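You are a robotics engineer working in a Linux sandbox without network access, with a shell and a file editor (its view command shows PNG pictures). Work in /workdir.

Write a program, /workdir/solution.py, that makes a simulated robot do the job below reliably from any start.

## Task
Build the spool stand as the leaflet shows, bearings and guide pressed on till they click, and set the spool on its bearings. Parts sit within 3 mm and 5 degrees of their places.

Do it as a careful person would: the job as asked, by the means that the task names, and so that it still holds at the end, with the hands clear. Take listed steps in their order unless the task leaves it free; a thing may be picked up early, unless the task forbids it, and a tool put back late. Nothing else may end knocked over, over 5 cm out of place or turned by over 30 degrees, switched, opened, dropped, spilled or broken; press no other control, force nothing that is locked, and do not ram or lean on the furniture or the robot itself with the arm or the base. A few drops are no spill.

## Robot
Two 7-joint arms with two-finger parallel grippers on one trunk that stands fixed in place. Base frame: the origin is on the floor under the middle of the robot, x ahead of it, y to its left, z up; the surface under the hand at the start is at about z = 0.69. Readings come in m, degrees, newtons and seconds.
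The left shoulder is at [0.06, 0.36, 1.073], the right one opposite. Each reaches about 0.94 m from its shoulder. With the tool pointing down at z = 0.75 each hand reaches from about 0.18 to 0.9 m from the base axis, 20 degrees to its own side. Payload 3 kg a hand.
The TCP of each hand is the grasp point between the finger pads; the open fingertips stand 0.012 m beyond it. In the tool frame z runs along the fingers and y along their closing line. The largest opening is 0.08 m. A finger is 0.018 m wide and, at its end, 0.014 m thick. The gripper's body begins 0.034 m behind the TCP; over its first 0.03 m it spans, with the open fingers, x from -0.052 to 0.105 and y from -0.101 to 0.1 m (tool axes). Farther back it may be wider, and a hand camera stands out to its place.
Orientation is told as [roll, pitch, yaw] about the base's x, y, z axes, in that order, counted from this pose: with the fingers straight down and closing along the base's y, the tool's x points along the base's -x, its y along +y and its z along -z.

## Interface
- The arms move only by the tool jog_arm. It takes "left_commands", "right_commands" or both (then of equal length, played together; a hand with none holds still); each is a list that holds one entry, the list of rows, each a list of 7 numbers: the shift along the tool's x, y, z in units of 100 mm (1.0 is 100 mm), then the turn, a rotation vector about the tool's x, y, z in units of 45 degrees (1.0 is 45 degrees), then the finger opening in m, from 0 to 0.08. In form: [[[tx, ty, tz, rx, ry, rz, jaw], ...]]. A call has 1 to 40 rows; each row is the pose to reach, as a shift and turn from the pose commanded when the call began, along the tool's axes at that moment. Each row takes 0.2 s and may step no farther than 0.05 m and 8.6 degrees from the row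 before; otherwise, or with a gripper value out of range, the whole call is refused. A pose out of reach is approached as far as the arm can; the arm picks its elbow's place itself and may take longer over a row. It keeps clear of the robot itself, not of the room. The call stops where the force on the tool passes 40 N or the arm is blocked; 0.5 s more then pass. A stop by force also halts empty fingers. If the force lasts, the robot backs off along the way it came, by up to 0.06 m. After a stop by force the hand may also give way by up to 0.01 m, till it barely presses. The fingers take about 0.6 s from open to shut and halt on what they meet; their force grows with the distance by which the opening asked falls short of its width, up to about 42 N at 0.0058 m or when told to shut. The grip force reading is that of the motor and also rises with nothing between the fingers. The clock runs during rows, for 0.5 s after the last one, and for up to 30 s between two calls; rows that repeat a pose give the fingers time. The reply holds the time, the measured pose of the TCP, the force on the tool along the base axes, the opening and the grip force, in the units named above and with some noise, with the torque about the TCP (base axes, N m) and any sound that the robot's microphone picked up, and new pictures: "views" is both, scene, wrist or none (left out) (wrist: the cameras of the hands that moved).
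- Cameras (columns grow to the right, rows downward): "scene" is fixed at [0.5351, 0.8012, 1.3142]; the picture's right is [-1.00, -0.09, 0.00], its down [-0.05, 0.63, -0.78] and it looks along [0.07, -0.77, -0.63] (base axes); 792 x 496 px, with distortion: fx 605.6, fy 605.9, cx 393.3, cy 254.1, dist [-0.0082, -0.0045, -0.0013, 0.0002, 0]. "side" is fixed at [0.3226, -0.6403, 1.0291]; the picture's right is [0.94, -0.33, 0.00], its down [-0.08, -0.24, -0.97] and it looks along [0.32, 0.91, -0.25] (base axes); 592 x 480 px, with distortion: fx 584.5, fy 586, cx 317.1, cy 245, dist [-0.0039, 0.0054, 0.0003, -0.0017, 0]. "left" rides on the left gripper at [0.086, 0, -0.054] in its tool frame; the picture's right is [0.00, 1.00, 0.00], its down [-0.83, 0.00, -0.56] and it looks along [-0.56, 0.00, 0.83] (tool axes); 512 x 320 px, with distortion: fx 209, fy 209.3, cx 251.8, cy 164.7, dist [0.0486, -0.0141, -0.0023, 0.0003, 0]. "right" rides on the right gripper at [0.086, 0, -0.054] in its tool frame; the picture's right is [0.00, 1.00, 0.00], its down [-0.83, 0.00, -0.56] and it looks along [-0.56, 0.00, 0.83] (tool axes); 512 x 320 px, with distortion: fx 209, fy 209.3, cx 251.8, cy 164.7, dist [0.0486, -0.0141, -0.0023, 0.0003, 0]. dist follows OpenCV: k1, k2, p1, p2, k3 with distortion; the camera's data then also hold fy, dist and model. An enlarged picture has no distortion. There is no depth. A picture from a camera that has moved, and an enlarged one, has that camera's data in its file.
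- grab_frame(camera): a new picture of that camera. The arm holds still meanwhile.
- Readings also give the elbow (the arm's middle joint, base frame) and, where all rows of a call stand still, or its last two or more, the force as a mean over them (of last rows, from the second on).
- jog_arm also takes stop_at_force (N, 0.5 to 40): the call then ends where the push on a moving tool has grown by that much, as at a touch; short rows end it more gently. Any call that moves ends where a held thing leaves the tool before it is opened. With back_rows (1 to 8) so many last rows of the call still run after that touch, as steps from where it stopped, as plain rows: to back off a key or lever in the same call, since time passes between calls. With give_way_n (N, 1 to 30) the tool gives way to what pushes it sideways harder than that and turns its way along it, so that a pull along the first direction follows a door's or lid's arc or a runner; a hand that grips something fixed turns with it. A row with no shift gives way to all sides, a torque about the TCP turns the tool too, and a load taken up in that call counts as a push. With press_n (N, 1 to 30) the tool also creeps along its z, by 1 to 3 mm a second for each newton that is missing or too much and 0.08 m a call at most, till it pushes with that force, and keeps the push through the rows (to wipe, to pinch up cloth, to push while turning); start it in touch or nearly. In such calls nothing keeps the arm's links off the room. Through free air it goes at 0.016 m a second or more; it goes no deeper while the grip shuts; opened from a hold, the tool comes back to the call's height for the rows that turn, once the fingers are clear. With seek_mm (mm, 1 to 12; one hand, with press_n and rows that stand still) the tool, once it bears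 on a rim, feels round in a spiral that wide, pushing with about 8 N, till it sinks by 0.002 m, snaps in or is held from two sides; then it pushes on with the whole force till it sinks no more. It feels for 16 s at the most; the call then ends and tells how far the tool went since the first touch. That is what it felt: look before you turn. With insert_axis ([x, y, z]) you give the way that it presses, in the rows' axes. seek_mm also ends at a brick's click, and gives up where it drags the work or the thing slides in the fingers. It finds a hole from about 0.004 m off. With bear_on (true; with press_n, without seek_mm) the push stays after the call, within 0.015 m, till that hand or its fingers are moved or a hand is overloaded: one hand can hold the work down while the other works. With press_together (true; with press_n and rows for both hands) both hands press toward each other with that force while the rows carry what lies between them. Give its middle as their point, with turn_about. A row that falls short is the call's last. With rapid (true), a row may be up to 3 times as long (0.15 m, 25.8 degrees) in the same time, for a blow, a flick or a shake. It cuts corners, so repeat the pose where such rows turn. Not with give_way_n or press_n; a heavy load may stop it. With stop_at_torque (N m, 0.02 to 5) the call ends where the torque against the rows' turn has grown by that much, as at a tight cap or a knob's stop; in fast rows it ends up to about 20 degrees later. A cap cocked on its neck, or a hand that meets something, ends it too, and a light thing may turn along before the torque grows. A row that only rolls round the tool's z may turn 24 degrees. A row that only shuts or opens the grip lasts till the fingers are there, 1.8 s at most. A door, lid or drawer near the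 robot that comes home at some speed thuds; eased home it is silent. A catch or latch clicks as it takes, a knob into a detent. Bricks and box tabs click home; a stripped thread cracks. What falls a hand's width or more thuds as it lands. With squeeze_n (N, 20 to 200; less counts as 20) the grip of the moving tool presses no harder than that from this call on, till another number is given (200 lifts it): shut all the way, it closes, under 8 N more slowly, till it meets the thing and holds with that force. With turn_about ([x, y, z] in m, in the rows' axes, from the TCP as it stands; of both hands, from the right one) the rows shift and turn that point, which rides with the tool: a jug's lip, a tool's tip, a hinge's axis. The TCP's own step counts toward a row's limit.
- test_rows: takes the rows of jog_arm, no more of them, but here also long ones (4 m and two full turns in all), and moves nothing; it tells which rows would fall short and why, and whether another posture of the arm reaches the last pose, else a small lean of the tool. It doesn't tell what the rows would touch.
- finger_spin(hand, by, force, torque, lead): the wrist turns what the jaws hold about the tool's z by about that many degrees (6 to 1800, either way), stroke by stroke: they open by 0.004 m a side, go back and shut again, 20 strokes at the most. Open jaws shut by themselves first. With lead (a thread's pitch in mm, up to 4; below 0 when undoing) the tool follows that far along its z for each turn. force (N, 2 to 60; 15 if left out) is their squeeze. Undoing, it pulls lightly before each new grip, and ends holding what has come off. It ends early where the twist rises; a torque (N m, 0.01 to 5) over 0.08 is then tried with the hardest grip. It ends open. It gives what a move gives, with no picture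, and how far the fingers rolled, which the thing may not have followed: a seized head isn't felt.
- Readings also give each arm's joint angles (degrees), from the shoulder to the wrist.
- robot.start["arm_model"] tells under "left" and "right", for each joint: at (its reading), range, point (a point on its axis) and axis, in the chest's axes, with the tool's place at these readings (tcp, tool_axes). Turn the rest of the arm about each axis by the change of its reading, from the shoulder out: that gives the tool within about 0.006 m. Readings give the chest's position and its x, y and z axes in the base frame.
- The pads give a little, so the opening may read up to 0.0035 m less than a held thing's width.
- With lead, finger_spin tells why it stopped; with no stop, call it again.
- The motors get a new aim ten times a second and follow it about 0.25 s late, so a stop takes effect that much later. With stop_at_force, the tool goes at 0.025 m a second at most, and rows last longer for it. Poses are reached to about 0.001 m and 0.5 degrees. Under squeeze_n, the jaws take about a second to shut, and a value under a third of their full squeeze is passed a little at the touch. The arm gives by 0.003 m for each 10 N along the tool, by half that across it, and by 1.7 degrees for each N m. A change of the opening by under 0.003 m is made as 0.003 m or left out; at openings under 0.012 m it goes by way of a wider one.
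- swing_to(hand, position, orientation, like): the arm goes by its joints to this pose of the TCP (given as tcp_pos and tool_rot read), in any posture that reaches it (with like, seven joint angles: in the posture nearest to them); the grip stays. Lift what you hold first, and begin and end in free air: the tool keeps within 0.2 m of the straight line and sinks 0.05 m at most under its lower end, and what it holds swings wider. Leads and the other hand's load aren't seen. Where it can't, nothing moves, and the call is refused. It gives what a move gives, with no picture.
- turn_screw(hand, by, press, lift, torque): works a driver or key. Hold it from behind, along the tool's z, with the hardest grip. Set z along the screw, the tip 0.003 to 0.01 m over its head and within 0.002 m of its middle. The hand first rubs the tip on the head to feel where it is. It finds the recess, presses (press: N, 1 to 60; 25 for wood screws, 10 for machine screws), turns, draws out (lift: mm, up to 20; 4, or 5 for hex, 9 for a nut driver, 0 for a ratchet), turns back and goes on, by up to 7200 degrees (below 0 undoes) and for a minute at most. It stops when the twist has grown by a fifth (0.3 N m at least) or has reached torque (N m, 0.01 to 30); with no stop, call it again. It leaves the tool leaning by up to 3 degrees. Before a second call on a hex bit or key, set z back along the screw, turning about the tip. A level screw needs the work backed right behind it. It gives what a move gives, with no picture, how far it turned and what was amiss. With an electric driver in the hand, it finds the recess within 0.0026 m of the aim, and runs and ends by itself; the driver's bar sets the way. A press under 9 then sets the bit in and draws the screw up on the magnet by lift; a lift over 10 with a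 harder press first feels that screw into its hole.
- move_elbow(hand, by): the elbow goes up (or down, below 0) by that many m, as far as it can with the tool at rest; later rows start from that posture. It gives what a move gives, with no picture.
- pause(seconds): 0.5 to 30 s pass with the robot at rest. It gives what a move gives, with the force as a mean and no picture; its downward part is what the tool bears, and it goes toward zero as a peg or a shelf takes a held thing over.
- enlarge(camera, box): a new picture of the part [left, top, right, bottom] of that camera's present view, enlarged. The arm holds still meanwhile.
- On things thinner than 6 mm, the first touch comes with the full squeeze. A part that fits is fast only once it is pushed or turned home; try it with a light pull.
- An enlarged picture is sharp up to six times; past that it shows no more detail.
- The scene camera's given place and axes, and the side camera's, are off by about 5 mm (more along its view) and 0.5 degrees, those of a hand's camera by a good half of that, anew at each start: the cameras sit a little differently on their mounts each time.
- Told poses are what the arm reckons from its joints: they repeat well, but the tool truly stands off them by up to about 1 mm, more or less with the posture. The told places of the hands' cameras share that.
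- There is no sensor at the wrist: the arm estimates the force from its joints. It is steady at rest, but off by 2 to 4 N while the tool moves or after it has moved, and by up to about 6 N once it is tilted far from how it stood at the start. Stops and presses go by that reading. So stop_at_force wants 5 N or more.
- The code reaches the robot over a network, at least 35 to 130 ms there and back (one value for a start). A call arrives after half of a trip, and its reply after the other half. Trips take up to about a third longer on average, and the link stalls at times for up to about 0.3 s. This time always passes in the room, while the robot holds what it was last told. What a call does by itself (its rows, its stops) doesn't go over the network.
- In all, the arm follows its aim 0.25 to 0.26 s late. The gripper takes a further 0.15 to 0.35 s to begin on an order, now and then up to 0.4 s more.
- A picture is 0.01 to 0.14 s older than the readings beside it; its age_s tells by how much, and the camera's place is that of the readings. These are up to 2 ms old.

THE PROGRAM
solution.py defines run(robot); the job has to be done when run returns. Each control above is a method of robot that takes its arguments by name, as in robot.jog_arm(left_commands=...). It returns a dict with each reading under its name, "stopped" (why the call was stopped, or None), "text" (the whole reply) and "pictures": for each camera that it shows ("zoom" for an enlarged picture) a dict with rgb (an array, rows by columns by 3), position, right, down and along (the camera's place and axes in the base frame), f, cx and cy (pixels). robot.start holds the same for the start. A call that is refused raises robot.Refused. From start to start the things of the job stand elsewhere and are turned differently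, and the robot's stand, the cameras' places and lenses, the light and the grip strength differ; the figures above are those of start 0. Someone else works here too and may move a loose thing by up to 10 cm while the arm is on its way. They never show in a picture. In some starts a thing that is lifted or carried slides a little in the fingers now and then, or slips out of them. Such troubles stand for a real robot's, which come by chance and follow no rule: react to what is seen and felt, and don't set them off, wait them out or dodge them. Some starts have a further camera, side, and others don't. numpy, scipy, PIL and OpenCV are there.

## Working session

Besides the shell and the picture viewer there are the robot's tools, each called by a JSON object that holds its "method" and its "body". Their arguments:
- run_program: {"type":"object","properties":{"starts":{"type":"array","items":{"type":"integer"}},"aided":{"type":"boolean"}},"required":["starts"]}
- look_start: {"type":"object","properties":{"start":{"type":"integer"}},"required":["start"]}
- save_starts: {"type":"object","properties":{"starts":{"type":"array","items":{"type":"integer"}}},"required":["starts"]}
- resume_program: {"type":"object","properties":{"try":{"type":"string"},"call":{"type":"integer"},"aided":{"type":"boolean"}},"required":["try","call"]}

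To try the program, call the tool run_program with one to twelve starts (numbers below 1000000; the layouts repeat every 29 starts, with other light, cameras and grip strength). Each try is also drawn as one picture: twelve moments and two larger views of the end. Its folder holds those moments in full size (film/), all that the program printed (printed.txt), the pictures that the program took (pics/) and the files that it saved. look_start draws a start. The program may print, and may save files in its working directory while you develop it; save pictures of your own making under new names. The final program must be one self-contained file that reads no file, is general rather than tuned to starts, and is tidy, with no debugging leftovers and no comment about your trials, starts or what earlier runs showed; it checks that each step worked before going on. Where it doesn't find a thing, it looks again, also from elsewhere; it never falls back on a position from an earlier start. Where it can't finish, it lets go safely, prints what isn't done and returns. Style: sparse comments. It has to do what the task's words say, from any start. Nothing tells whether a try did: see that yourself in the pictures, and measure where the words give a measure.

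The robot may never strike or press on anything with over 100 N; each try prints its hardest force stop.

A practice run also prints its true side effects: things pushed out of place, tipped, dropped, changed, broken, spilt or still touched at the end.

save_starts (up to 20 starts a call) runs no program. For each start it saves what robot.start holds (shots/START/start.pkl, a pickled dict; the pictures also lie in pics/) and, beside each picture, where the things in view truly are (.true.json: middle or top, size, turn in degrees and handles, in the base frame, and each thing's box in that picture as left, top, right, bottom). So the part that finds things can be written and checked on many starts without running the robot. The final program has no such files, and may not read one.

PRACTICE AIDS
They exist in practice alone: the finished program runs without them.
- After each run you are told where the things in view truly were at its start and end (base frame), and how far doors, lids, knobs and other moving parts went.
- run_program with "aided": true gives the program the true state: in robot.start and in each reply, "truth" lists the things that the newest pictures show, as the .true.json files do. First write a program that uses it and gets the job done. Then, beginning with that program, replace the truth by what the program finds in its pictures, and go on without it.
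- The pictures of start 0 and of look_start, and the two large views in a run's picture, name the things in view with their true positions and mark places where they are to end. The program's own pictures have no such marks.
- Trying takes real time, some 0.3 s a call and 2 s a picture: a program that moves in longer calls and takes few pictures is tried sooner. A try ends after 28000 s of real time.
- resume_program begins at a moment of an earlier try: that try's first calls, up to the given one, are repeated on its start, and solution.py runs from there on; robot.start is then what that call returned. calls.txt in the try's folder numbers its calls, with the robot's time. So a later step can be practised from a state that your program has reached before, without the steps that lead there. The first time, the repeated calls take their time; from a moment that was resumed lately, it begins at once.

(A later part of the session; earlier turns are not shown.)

View /workdir/pics/a.png

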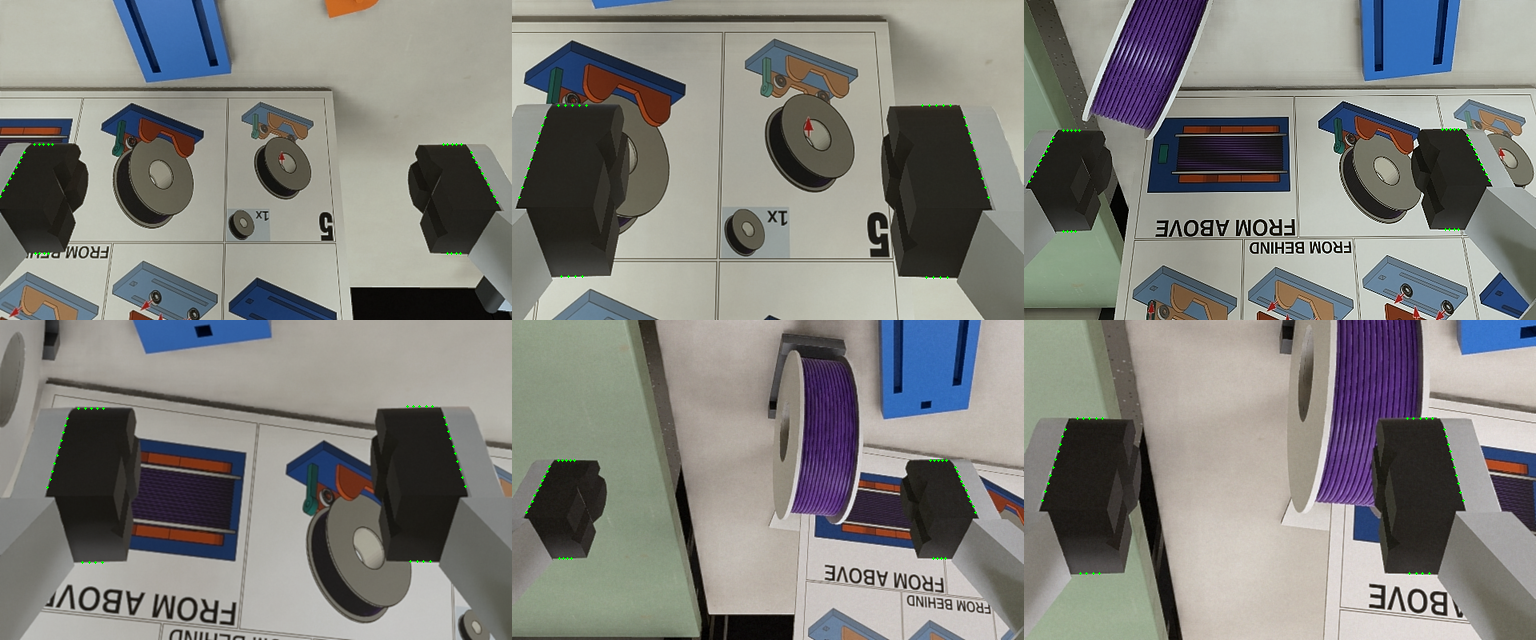

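```bash
cd /workdir; ls -la . src dev runs; cat src/a_geom.py src/b_vision.py; cat dev/lib0.py
```

```text
.:
total 40
drwxr-xr-x  8 agent agent 4096 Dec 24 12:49 .
drwxr-xr-x 22 root  root  4096 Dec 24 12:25 ..
drwxr-xr-x  2 agent agent 4096 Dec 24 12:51 dev
drwxr-xr-x  2 agent agent 4096 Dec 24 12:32 pics
drwxr-xr-x  9 agent agent 4096 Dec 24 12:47 runs
drwxr-xr-x 31 agent agent 4096 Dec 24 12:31 shots
-rw-r--r--  1 agent agent 3683 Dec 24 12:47 solution.py
drwxr-xr-x  2 agent agent 4096 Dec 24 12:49 src
drwxr-xr-x  3 agent agent 4096 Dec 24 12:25 start0
-rw-r--r--  1 agent agent  827 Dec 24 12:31 tools_summary.py

dev:
total 48
drwxr-xr-x 2 agent agent 4096 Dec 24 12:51 .
drwxr-xr-x 8 agent agent 4096 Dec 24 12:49 ..
-rw-r--r-- 1 agent agent 1730 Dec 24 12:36 ba.pkl
-rw-r--r-- 1 agent agent 1837 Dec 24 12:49 cal1.py
-rw-r--r-- 1 agent agent 1871 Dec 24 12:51 cal2.py
-rw-r--r-- 1 agent agent  824 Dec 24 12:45 col.py
-rw-r--r-- 1 agent agent 1420 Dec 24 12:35 geo1.py
-rw-r--r-- 1 agent agent  859 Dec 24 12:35 geo2.py
-rw-r--r-- 1 agent agent 3859 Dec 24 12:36 geo3.py
-rw-r--r-- 1 agent agent 2348 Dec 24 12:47 lib0.py
-rw-r--r-- 1 agent agent  823 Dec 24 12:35 mont.py
-rw-r--r-- 1 agent agent 1508 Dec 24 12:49 mounts.pkl

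runs:
total 36
drwxr-xr-x 9 agent agent 4096 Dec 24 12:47 .
drwxr-xr-x 8 agent agent 4096 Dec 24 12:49 ..
drwxr-xr-x 4 agent agent 4096 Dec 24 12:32 003_start0
drwxr-xr-x 4 agent agent 4096 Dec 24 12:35 004_start0
drwxr-xr-x 4 agent agent 4096 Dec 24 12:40 005_start0
drwxr-xr-x 4 agent agent 4096 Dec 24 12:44 006_start10
drwxr-xr-x 4 agent agent 4096 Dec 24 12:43 006_start16
drwxr-xr-x 4 agent agent 4096 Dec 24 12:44 006_start6
drwxr-xr-x 4 agent agent 4096 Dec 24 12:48 007_start0

src:
total 24
drwxr-xr-x 2 agent agent 4096 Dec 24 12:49 .
drwxr-xr-x 8 agent agent 4096 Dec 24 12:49 ..
-rw-r--r-- 1 agent agent 2093 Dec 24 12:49 a_geom.py
-rw-r--r-- 1 agent agent 9673 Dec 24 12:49 b_vision.py
import itertools

import cv2
import numpy as np
from scipy.ndimage import gaussian_filter1d
from scipy.optimize import least_squares
from scipy.spatial.transform import Rotation

MM = 0.001
UP = np.array([0.0, 0.0, 1.0])


class Trouble(Exception):
    """A step did not work; the caller may look again and retry."""


# ---------------------------------------------------------------- poses (4 x 4)

def pose(rot=None, pos=(0, 0, 0)):
    out = np.eye(4)
    if rot is not None:
        out[:3, :3] = rot
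    out[:3, 3] = pos
    return out


def shift(x, y, z):
    return pose(None, (x, y, z))


def turn(axis, degrees):
    axis = np.eye(3)["xyz".index(axis)] if isinstance(axis, str) else unit(axis)
    return pose(Rotation.from_rotvec(axis * np.radians(degrees)).as_matrix())


def twist(x):
    return pose(Rotation.from_rotvec(x[3:]).as_matrix(), x[:3])


def untwist(p):
    return np.r_[p[:3, 3], Rotation.from_matrix(p[:3, :3]).as_rotvec()]


def inv(p):
    return pose(p[:3, :3].T, -p[:3, :3].T @ p[:3, 3])


def put(p, points):
    return np.asarray(points) @ p[:3, :3].T + p[:3, 3]


def unit(v):
    v = np.asarray(v, float)
    return v / np.maximum(np.linalg.norm(v, axis=-1, keepdims=True), 1e-12)


def heading(degrees):
    return np.array([np.cos(np.radians(degrees)), np.sin(np.radians(degrees)), 0.0])


def bearing_of(v):
    return float(np.degrees(np.arctan2(v[1], v[0])))


def wrap(degrees):
    return (degrees + 180) % 360 - 180


def flat(x, y, z, yaw):
    return shift(x, y, z) @ turn("z", yaw)


def raised(p, height):
    return shift(0, 0, height) @ p


def apart(a, b):
    d = untwist(inv(a) @ b)
    return float(np.linalg.norm(d[:3])), float(np.degrees(np.linalg.norm(d[3:])))


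def between(a, b, t):
    rot = a[:3, :3] @ twist(untwist(inv(a) @ b) * t)[:3, :3]
    return pose(rot, a[:3, 3] * (1 - t) + b[:3, 3] * t)


DOWN = pose(np.diag([-1.0, 1.0, -1.0]))
FLIP = turn("z", 180)
CAMERA = pose(np.array([[0, -0.8273, -0.5617], [1, 0, 0], [0, -0.5617, 0.8273]]), (0.086, 0, -0.054))
CAMERA[:3, :3] = Rotation.from_matrix(CAMERA[:3, :3]).as_matrix()

# ---------------------------------------------------------------- pictures and edge fitting

def tint(rgb, name):
    """How strongly pixels show a part's colour: about 0 on the table, 1 on the part."""
    r, g, b = (rgb[..., k] + 6.0 for k in range(3))
    if name == "orange":
        return np.minimum((r - g) / (r + g) / 0.26, (r - b) / (r + b) / 0.40)
    if name == "blue":
        return np.minimum((b - r) / (b + r) / 0.30, (b - g) / (b + g) / 0.14)
    if name == "teal":
        return np.minimum((g - r) / (g + r) / 0.30, (b - r) / (b + r) / 0.28)
    if name == "purple":
        return np.minimum((r - g) / (r + g) / 0.16, (b - g) / (b + g) / 0.24)
    raise ValueError(name)


class Picture:
    """An undistorted, white-balanced picture from a hand's camera."""

    def __init__(self, raw, hand, mount, white=(1, 1, 1), jaw=0.08):
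        self.rgb = (raw["rgb"] / np.asarray(white)).astype(np.float32)
        self.f, self.centre = raw["f"], np.array([raw["cx"], raw["cy"]])
        self.size = np.array(self.rgb.shape[1::-1])
        self.hand, self.mount, self.jaw = hand, mount, jaw

    @property
    def camera(self):
        return self.hand @ self.mount

    def project(self, points):
        q = put(inv(self.camera), points)
        return q[..., :2] / np.maximum(q[..., 2:], 1e-3) * self.f + self.centre

    def ray(self, uv):
        d = (np.asarray(uv, float) - self.centre) / self.f
        return unit(np.concatenate([d, np.ones_like(d[..., :1])], -1)) @ self.camera[:3, :3].T

    def on_level(self, uv, z):
        eye, d = self.camera[:3, 3], self.ray(uv)
        return eye + d * (z - eye[2]) / d[..., 2:]

    def sample(self, uv, image=None):
        uv = np.asarray(uv, np.float32)
        return cv2.remap(self.rgb if image is None else image, uv[..., 0], uv[..., 1], cv2.INTER_LINEAR,
                         borderMode=cv2.BORDER_REPLICATE)

    def inside(self, uv, margin=4):
        return ((uv > margin) & (uv < self.size - 1 - margin)).all(-1)

    def fingers(self):
        mask = np.zeros(self.rgb.shape[:2], np.uint8)
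        for side in (-1, 1):
            for z0, z1, y0, y1 in ((-0.008, 0.013, -0.001, 0.016), (-0.035, -0.006, 0.007, 0.029)):
                box = [(x, side * (self.jaw / 2 + y), z) for x in (-0.011, 0.011) for y in (y0, y1) for z in (z0, z1)]
                hull = cv2.convexHull(self.project(put(self.hand, box)).clip(-9e3, 9e3).astype(np.int32))
                cv2.fillConvexPoly(mask, hull, 1)
        return mask


class Shape:
    """Sample points on a part's edges, each with the normals of the two faces that meet there.

    Kinds: OUTLINE counts only as a silhouette of the part's colour; STEP is bright inside and
    darker outside; PLAIN is any edge on a face that looks at the camera."""
    OUTLINE, STEP, PLAIN = range(3)

    def __init__(self, colour=None):
        self.colour, self.rows, self.tubes = colour, [], []

    def line(self, a, b, face, other, kind, step):
        a, b = np.asarray(a, float), np.asarray(b, float)
        n = max(1, int(round(np.linalg.norm(b - a) / step)))
        for t in (np.arange(n) + 0.5) / n:
            self.rows.append(np.r_[a + (b - a) * t, unit(b - a), face, other, kind])

    def loop(self, corners, z, face, kind, step, at=np.eye(4), outward=1):
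        rot = at[:3, :3]
        for a, b in zip(corners, np.roll(corners, -1, 0)):
            d = unit(np.subtract(b, a)) * outward
            self.line(put(at, [*a, z]), put(at, [*b, z]), rot @ [0, 0, face], rot @ [d[1], -d[0], 0], kind, step)

    def prism(self, corners, z0, z1, step, at=np.eye(4)):
        self.loop(corners, z1, 1, self.OUTLINE, step, at)
        self.loop(corners, z0, -1, self.OUTLINE, step, at)

    def ring(self, radius, z, face, kind, n, at=np.eye(4)):
        for a in np.arange(n) * 360 / n:
            out, rot = heading(a), at[:3, :3]
            self.rows.append(np.r_[put(at, out * radius + UP * z), rot @ heading(a + 90), rot @ UP * face, rot @ out, kind])

    def seen_from(self, eye):
        rows = np.array(self.rows)
        point, along, face, other, kind = rows[:, :3], rows[:, 3:6], rows[:, 6:9], rows[:, 9:12], rows[:, 12]
        view = unit(eye - point)
        a, b = (view * face).sum(1), (view * other).sum(1)
        show = np.where(kind == self.OUTLINE, (a * b < 0) & (np.minimum(abs(a), abs(b)) > 0.015), a > 0.1)
        out = np.where((kind == self.OUTLINE)[:, None], face + other, other)
        return point[show], along[show], out[show], kind[show]


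def find_edges(picture, shape, at, reach):
    """Image edges within reach (m) of the shape's own: model points, pixels, normals, and how many were due."""
    point, along, out, kind = shape.seen_from(put(inv(at), picture.camera[:3, 3]))
    uv = picture.project(put(at, point))
    keep = picture.inside(uv, 5)
    if shape.colour != "fingers" and keep.any():
        keep &= picture.sample(uv[None], picture.fingers())[0] == 0
    point, along, out, kind, uv = (a[keep] for a in (point, along, out, kind, uv))
    if not len(point):
        return point, uv, uv, 0
    tangent = unit(picture.project(put(at, point + along * 1e-4)) - uv)
    normal = tangent[:, ::-1] * [-1, 1]
    normal *= np.where(((picture.project(put(at, point + out * 1e-4)) - uv) * normal).sum(1) < 0, -1, 1)[:, None]
    span = np.maximum(reach * picture.f / np.linalg.norm(put(at, point) - picture.camera[:3, 3], axis=1), 1.5)
    s = np.arange(-np.ceil(span.max()) - 4, np.ceil(span.max()) + 4.1, 0.5)
    line = uv[:, None] + s[None, :, None] * normal[:, None]
    profile = sum(picture.sample(line + k * tangent[:, None]) for k in (-2, -1, 0, 1, 2)) / 5
    slope = gaussian_filter1d(profile, 1.8, axis=1, order=1) * 2
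    smooth = gaussian_filter1d(profile, 1.5, axis=1)
    inner, outer = np.roll(smooth, 5, 1), np.roll(smooth, -5, 1)
    strength = np.linalg.norm(slope, axis=-1)
    good = strength > 0.03 * np.linalg.norm(smooth, axis=-1) + 1.0
    if shape.colour not in (None, "fingers"):
        mine, theirs = tint(inner, shape.colour), tint(outer, shape.colour)
        good &= np.where((kind == Shape.PLAIN)[:, None], True, mine > 0.55)
        good &= np.where((kind == Shape.OUTLINE)[:, None], theirs < mine - 0.35, True)
    good &= np.where((kind == Shape.STEP)[:, None], outer.sum(-1) < 0.8 * inner.sum(-1), True)
    good &= (strength >= np.roll(strength, 1, 1)) & (strength >= np.roll(strength, -1, 1)) & (abs(s) <= span[:, None])
    score = good * strength * np.exp(-0.5 * (s / span[:, None]) ** 2)
    i, rows = score.argmax(1).clip(1, len(s) - 2), np.arange(len(point))
    lo, mid, hi = strength[rows, i - 1], strength[rows, i], strength[rows, i + 1]
    offset = s[i] + 0.25 * (lo - hi) / np.minimum(lo - 2 * mid + hi, -1e-6)
    ok = score[rows, i] > 0
    return point[ok], (uv + offset[:, None] * normal)[ok], normal[ok], len(point)


def misfit(picture, at, edges):
    point, pixel, normal, _ = edges
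    return ((picture.project(put(at, point)) - pixel) * normal).sum(1)


def fit(pictures, shape, guess, slack, reach):
    """The part's pose from its edges, and the share of them that agree.

    slack: how far each of the guess's own six freedoms may be off (m, degrees; 0 holds it)."""
    slack = np.r_[slack[:3], np.radians(slack[3:])]
    free, x = slack > 0, np.zeros(6)
    for step in (reach, reach, reach / 2, reach / 4, min(reach / 4, 0.6 * MM), min(reach / 4, 0.5 * MM)):
        found = [find_edges(p, shape, guess @ twist(x), step) for p in pictures]
        if sum(len(e[0]) for e in found) < 8:
            return guess, 0.0

        def residuals(y):
            x[free] = y * slack[free]
            at = guess @ twist(x)
            return np.concatenate([misfit(p, at, e) for p, e in zip(pictures, found)])

        soft = max(0.5, 0.25 * step * pictures[0].f / np.linalg.norm(guess[:3, 3] - pictures[0].camera[:3, 3]))
        solved = least_squares(lambda y: np.r_[np.arcsinh(residuals(y) / soft) * soft, y * 0.7], x[free] / slack[free],
                               loss="cauchy", f_scale=2 * soft, max_nfev=12)
        left = residuals(solved.x)
    return guess @ twist(x), float((abs(left) < 1.0).sum() / max(sum(e[3] for e in found), 1))


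def box(x0, x1, y0, y1):
    return np.array([(x0, y0), (x1, y0), (x1, y1), (x0, y1)])


# ---------------------------------------------------------------- the parts
# Base: origin in the middle of its top, x toward the guide's socket.
# Frame: origin in the middle of its foot, half-way through the plate; y to the lobes, z along the pins.
# Bearing: origin in the middle of its upper face. Guide: origin at its foot, x through the eye.
# Spool: origin in its middle, z along its axis.

BASE_HEIGHT, BASE_OUTLINE = 0.016, box(-0.084, 0.084, -0.043, 0.043)
SLOT_X, SLOT_Y, SLOT_DEPTH, SOCKET_X = -0.012, 0.0285, 0.010, 0.070
PLATE, PIN_X, PIN_Y, PIN_TOP, BEARING_TOP = 0.008, 0.042, 0.028, 0.0135, 0.0118
LOBE = [(0.042 + 0.018 * np.cos(a), 0.032 + 0.018 * np.sin(a)) for a in np.radians(np.arange(0, 151, 15))]
FRAME_OUTLINE = np.array([(-0.06, 0), (0.06, 0), *LOBE, (0.014, 0.02), (-0.014, 0.02), *[(-x, y) for x, y in LOBE[::-1]]])
BASE_HOLES = [box(SLOT_X - 0.0603, SLOT_X + 0.0603, y - 0.0042, y + 0.0042) for y in (SLOT_Y, -SLOT_Y)]
BASE_HOLES.append(box(SOCKET_X - 0.0052, SOCKET_X + 0.0052, -0.0052, 0.0052))


def base_shape():
    shape = Shape("blue")
    shape.prism(BASE_OUTLINE, -0.014, 0, 0.004)
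    for hole in BASE_HOLES:
        shape.loop(hole, 0, 1, Shape.STEP, 0.004, outward=-1)
    return shape


def frame_shape():
    shape = Shape("orange")
    shape.prism(FRAME_OUTLINE, -PLATE / 2, PLATE / 2, 0.003)
    return shape


BASE, FRAME = base_shape(), frame_shape()
import numpy as np, cv2, pickle
from scipy.spatial.transform import Rotation as Rot
R0=np.diag([-1.,1,-1])
def Rof(rpy): return Rot.from_euler('xyz',rpy,degrees=True).as_matrix()@R0
CAM=np.array([0.086,0,-0.054])
class B:
    def __init__(s,r):
        s.r=r; s.last=r.start; s.out={}
        s.cmd={h:s.pose(h) for h in('left','right')}; s.jaw={h:min(0.08,s.last[h+'_gripper_width']) for h in s.cmd}
    def pose(s,h): return np.array(s.last[h+'_tcp_pos']),Rof(s.last[h+'_tool_rot'])
    def rows(s,h,p,R,jaw,still=2,v=0.04):
        p0,Ra=s.cmd[h]
        d=Ra.T@(np.array(p)-p0); w=Rot.from_matrix(Ra.T@R).as_rotvec()
        n=int(max(np.linalg.norm(d)/v,np.degrees(np.linalg.norm(w))/7))+1
        rows=[[*(d*10*i/n),*(np.degrees(w)/45*i/n),jaw] for i in range(1,n+1)]
        return [[float(x) for x in r] for r in rows+rows[-1:]*still]
    def go(s,h,p,R,jaw=None,still=3,v=0.04,**k):
        if jaw is not None: s.jaw[h]=jaw
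        s.last=s.r.jog_arm(**{h+'_commands':[s.rows(h,p,R,s.jaw[h],still,v)]},**k)
        s.cmd[h]=(np.array(p,float),R)
        q,Q=s.pose(h)
        print(h,'go',np.round(p,4),'err',np.round((q-p)*1000,1),np.round(np.degrees(Rot.from_matrix(Q@R.T).as_rotvec()),2),s.last[h+'_ft_force'],s.last[h+'_gripper_width'],s.last['stopped'],s.last[h+'_joint angles'])
        if s.last['stopped'] or np.linalg.norm(q-p)>0.004: s.cmd[h]=(q,Q); print(s.last['text'])
        return s.last
    def shot(s,name,cam,box=None):
        r=s.r.grab_frame(camera=cam) if box is None else s.r.enlarge(camera=cam,box=[int(x) for x in box])
        p=dict(list(r['pictures'].values())[0]); s.out[name]=p
        p['reply']={k:v for k,v in r.items() if k!='pictures'}; p['cam']=cam; p['box']=box
        if 'left_tcp_pos' in r: s.last=r
        cv2.imwrite(name+'.png',p['rgb'][:,:,::-1]); return p
    def box(s,h,P,rad):
        p,R=s.pose(h); c=p+R@CAM
        v=R.T@(np.array(P)-c); z=v@[-0.561,0,0.828]; u=252+209*v[1]/z; w=165+209*(v@[-0.828,0,-0.561])/z
        r=rad*209/z
        return [max(0,u-r*1.6),max(0,w-r),min(512,u+r*1.6),min(320,w+r)]
    def view(s,h,P,yaw,height,ahead,pitch=0):
        R=Rof([0,pitch,yaw]); f=np.array([np.cos(np.radians(yaw)),np.sin(np.radians(yaw)),0])
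        c=np.array(P)+[0,0,height]-ahead*f
        return s.go(h,c-R@CAM,R,still=5)
    def save(s): pickle.dump(s.out,open('out.pkl','wb'))
```

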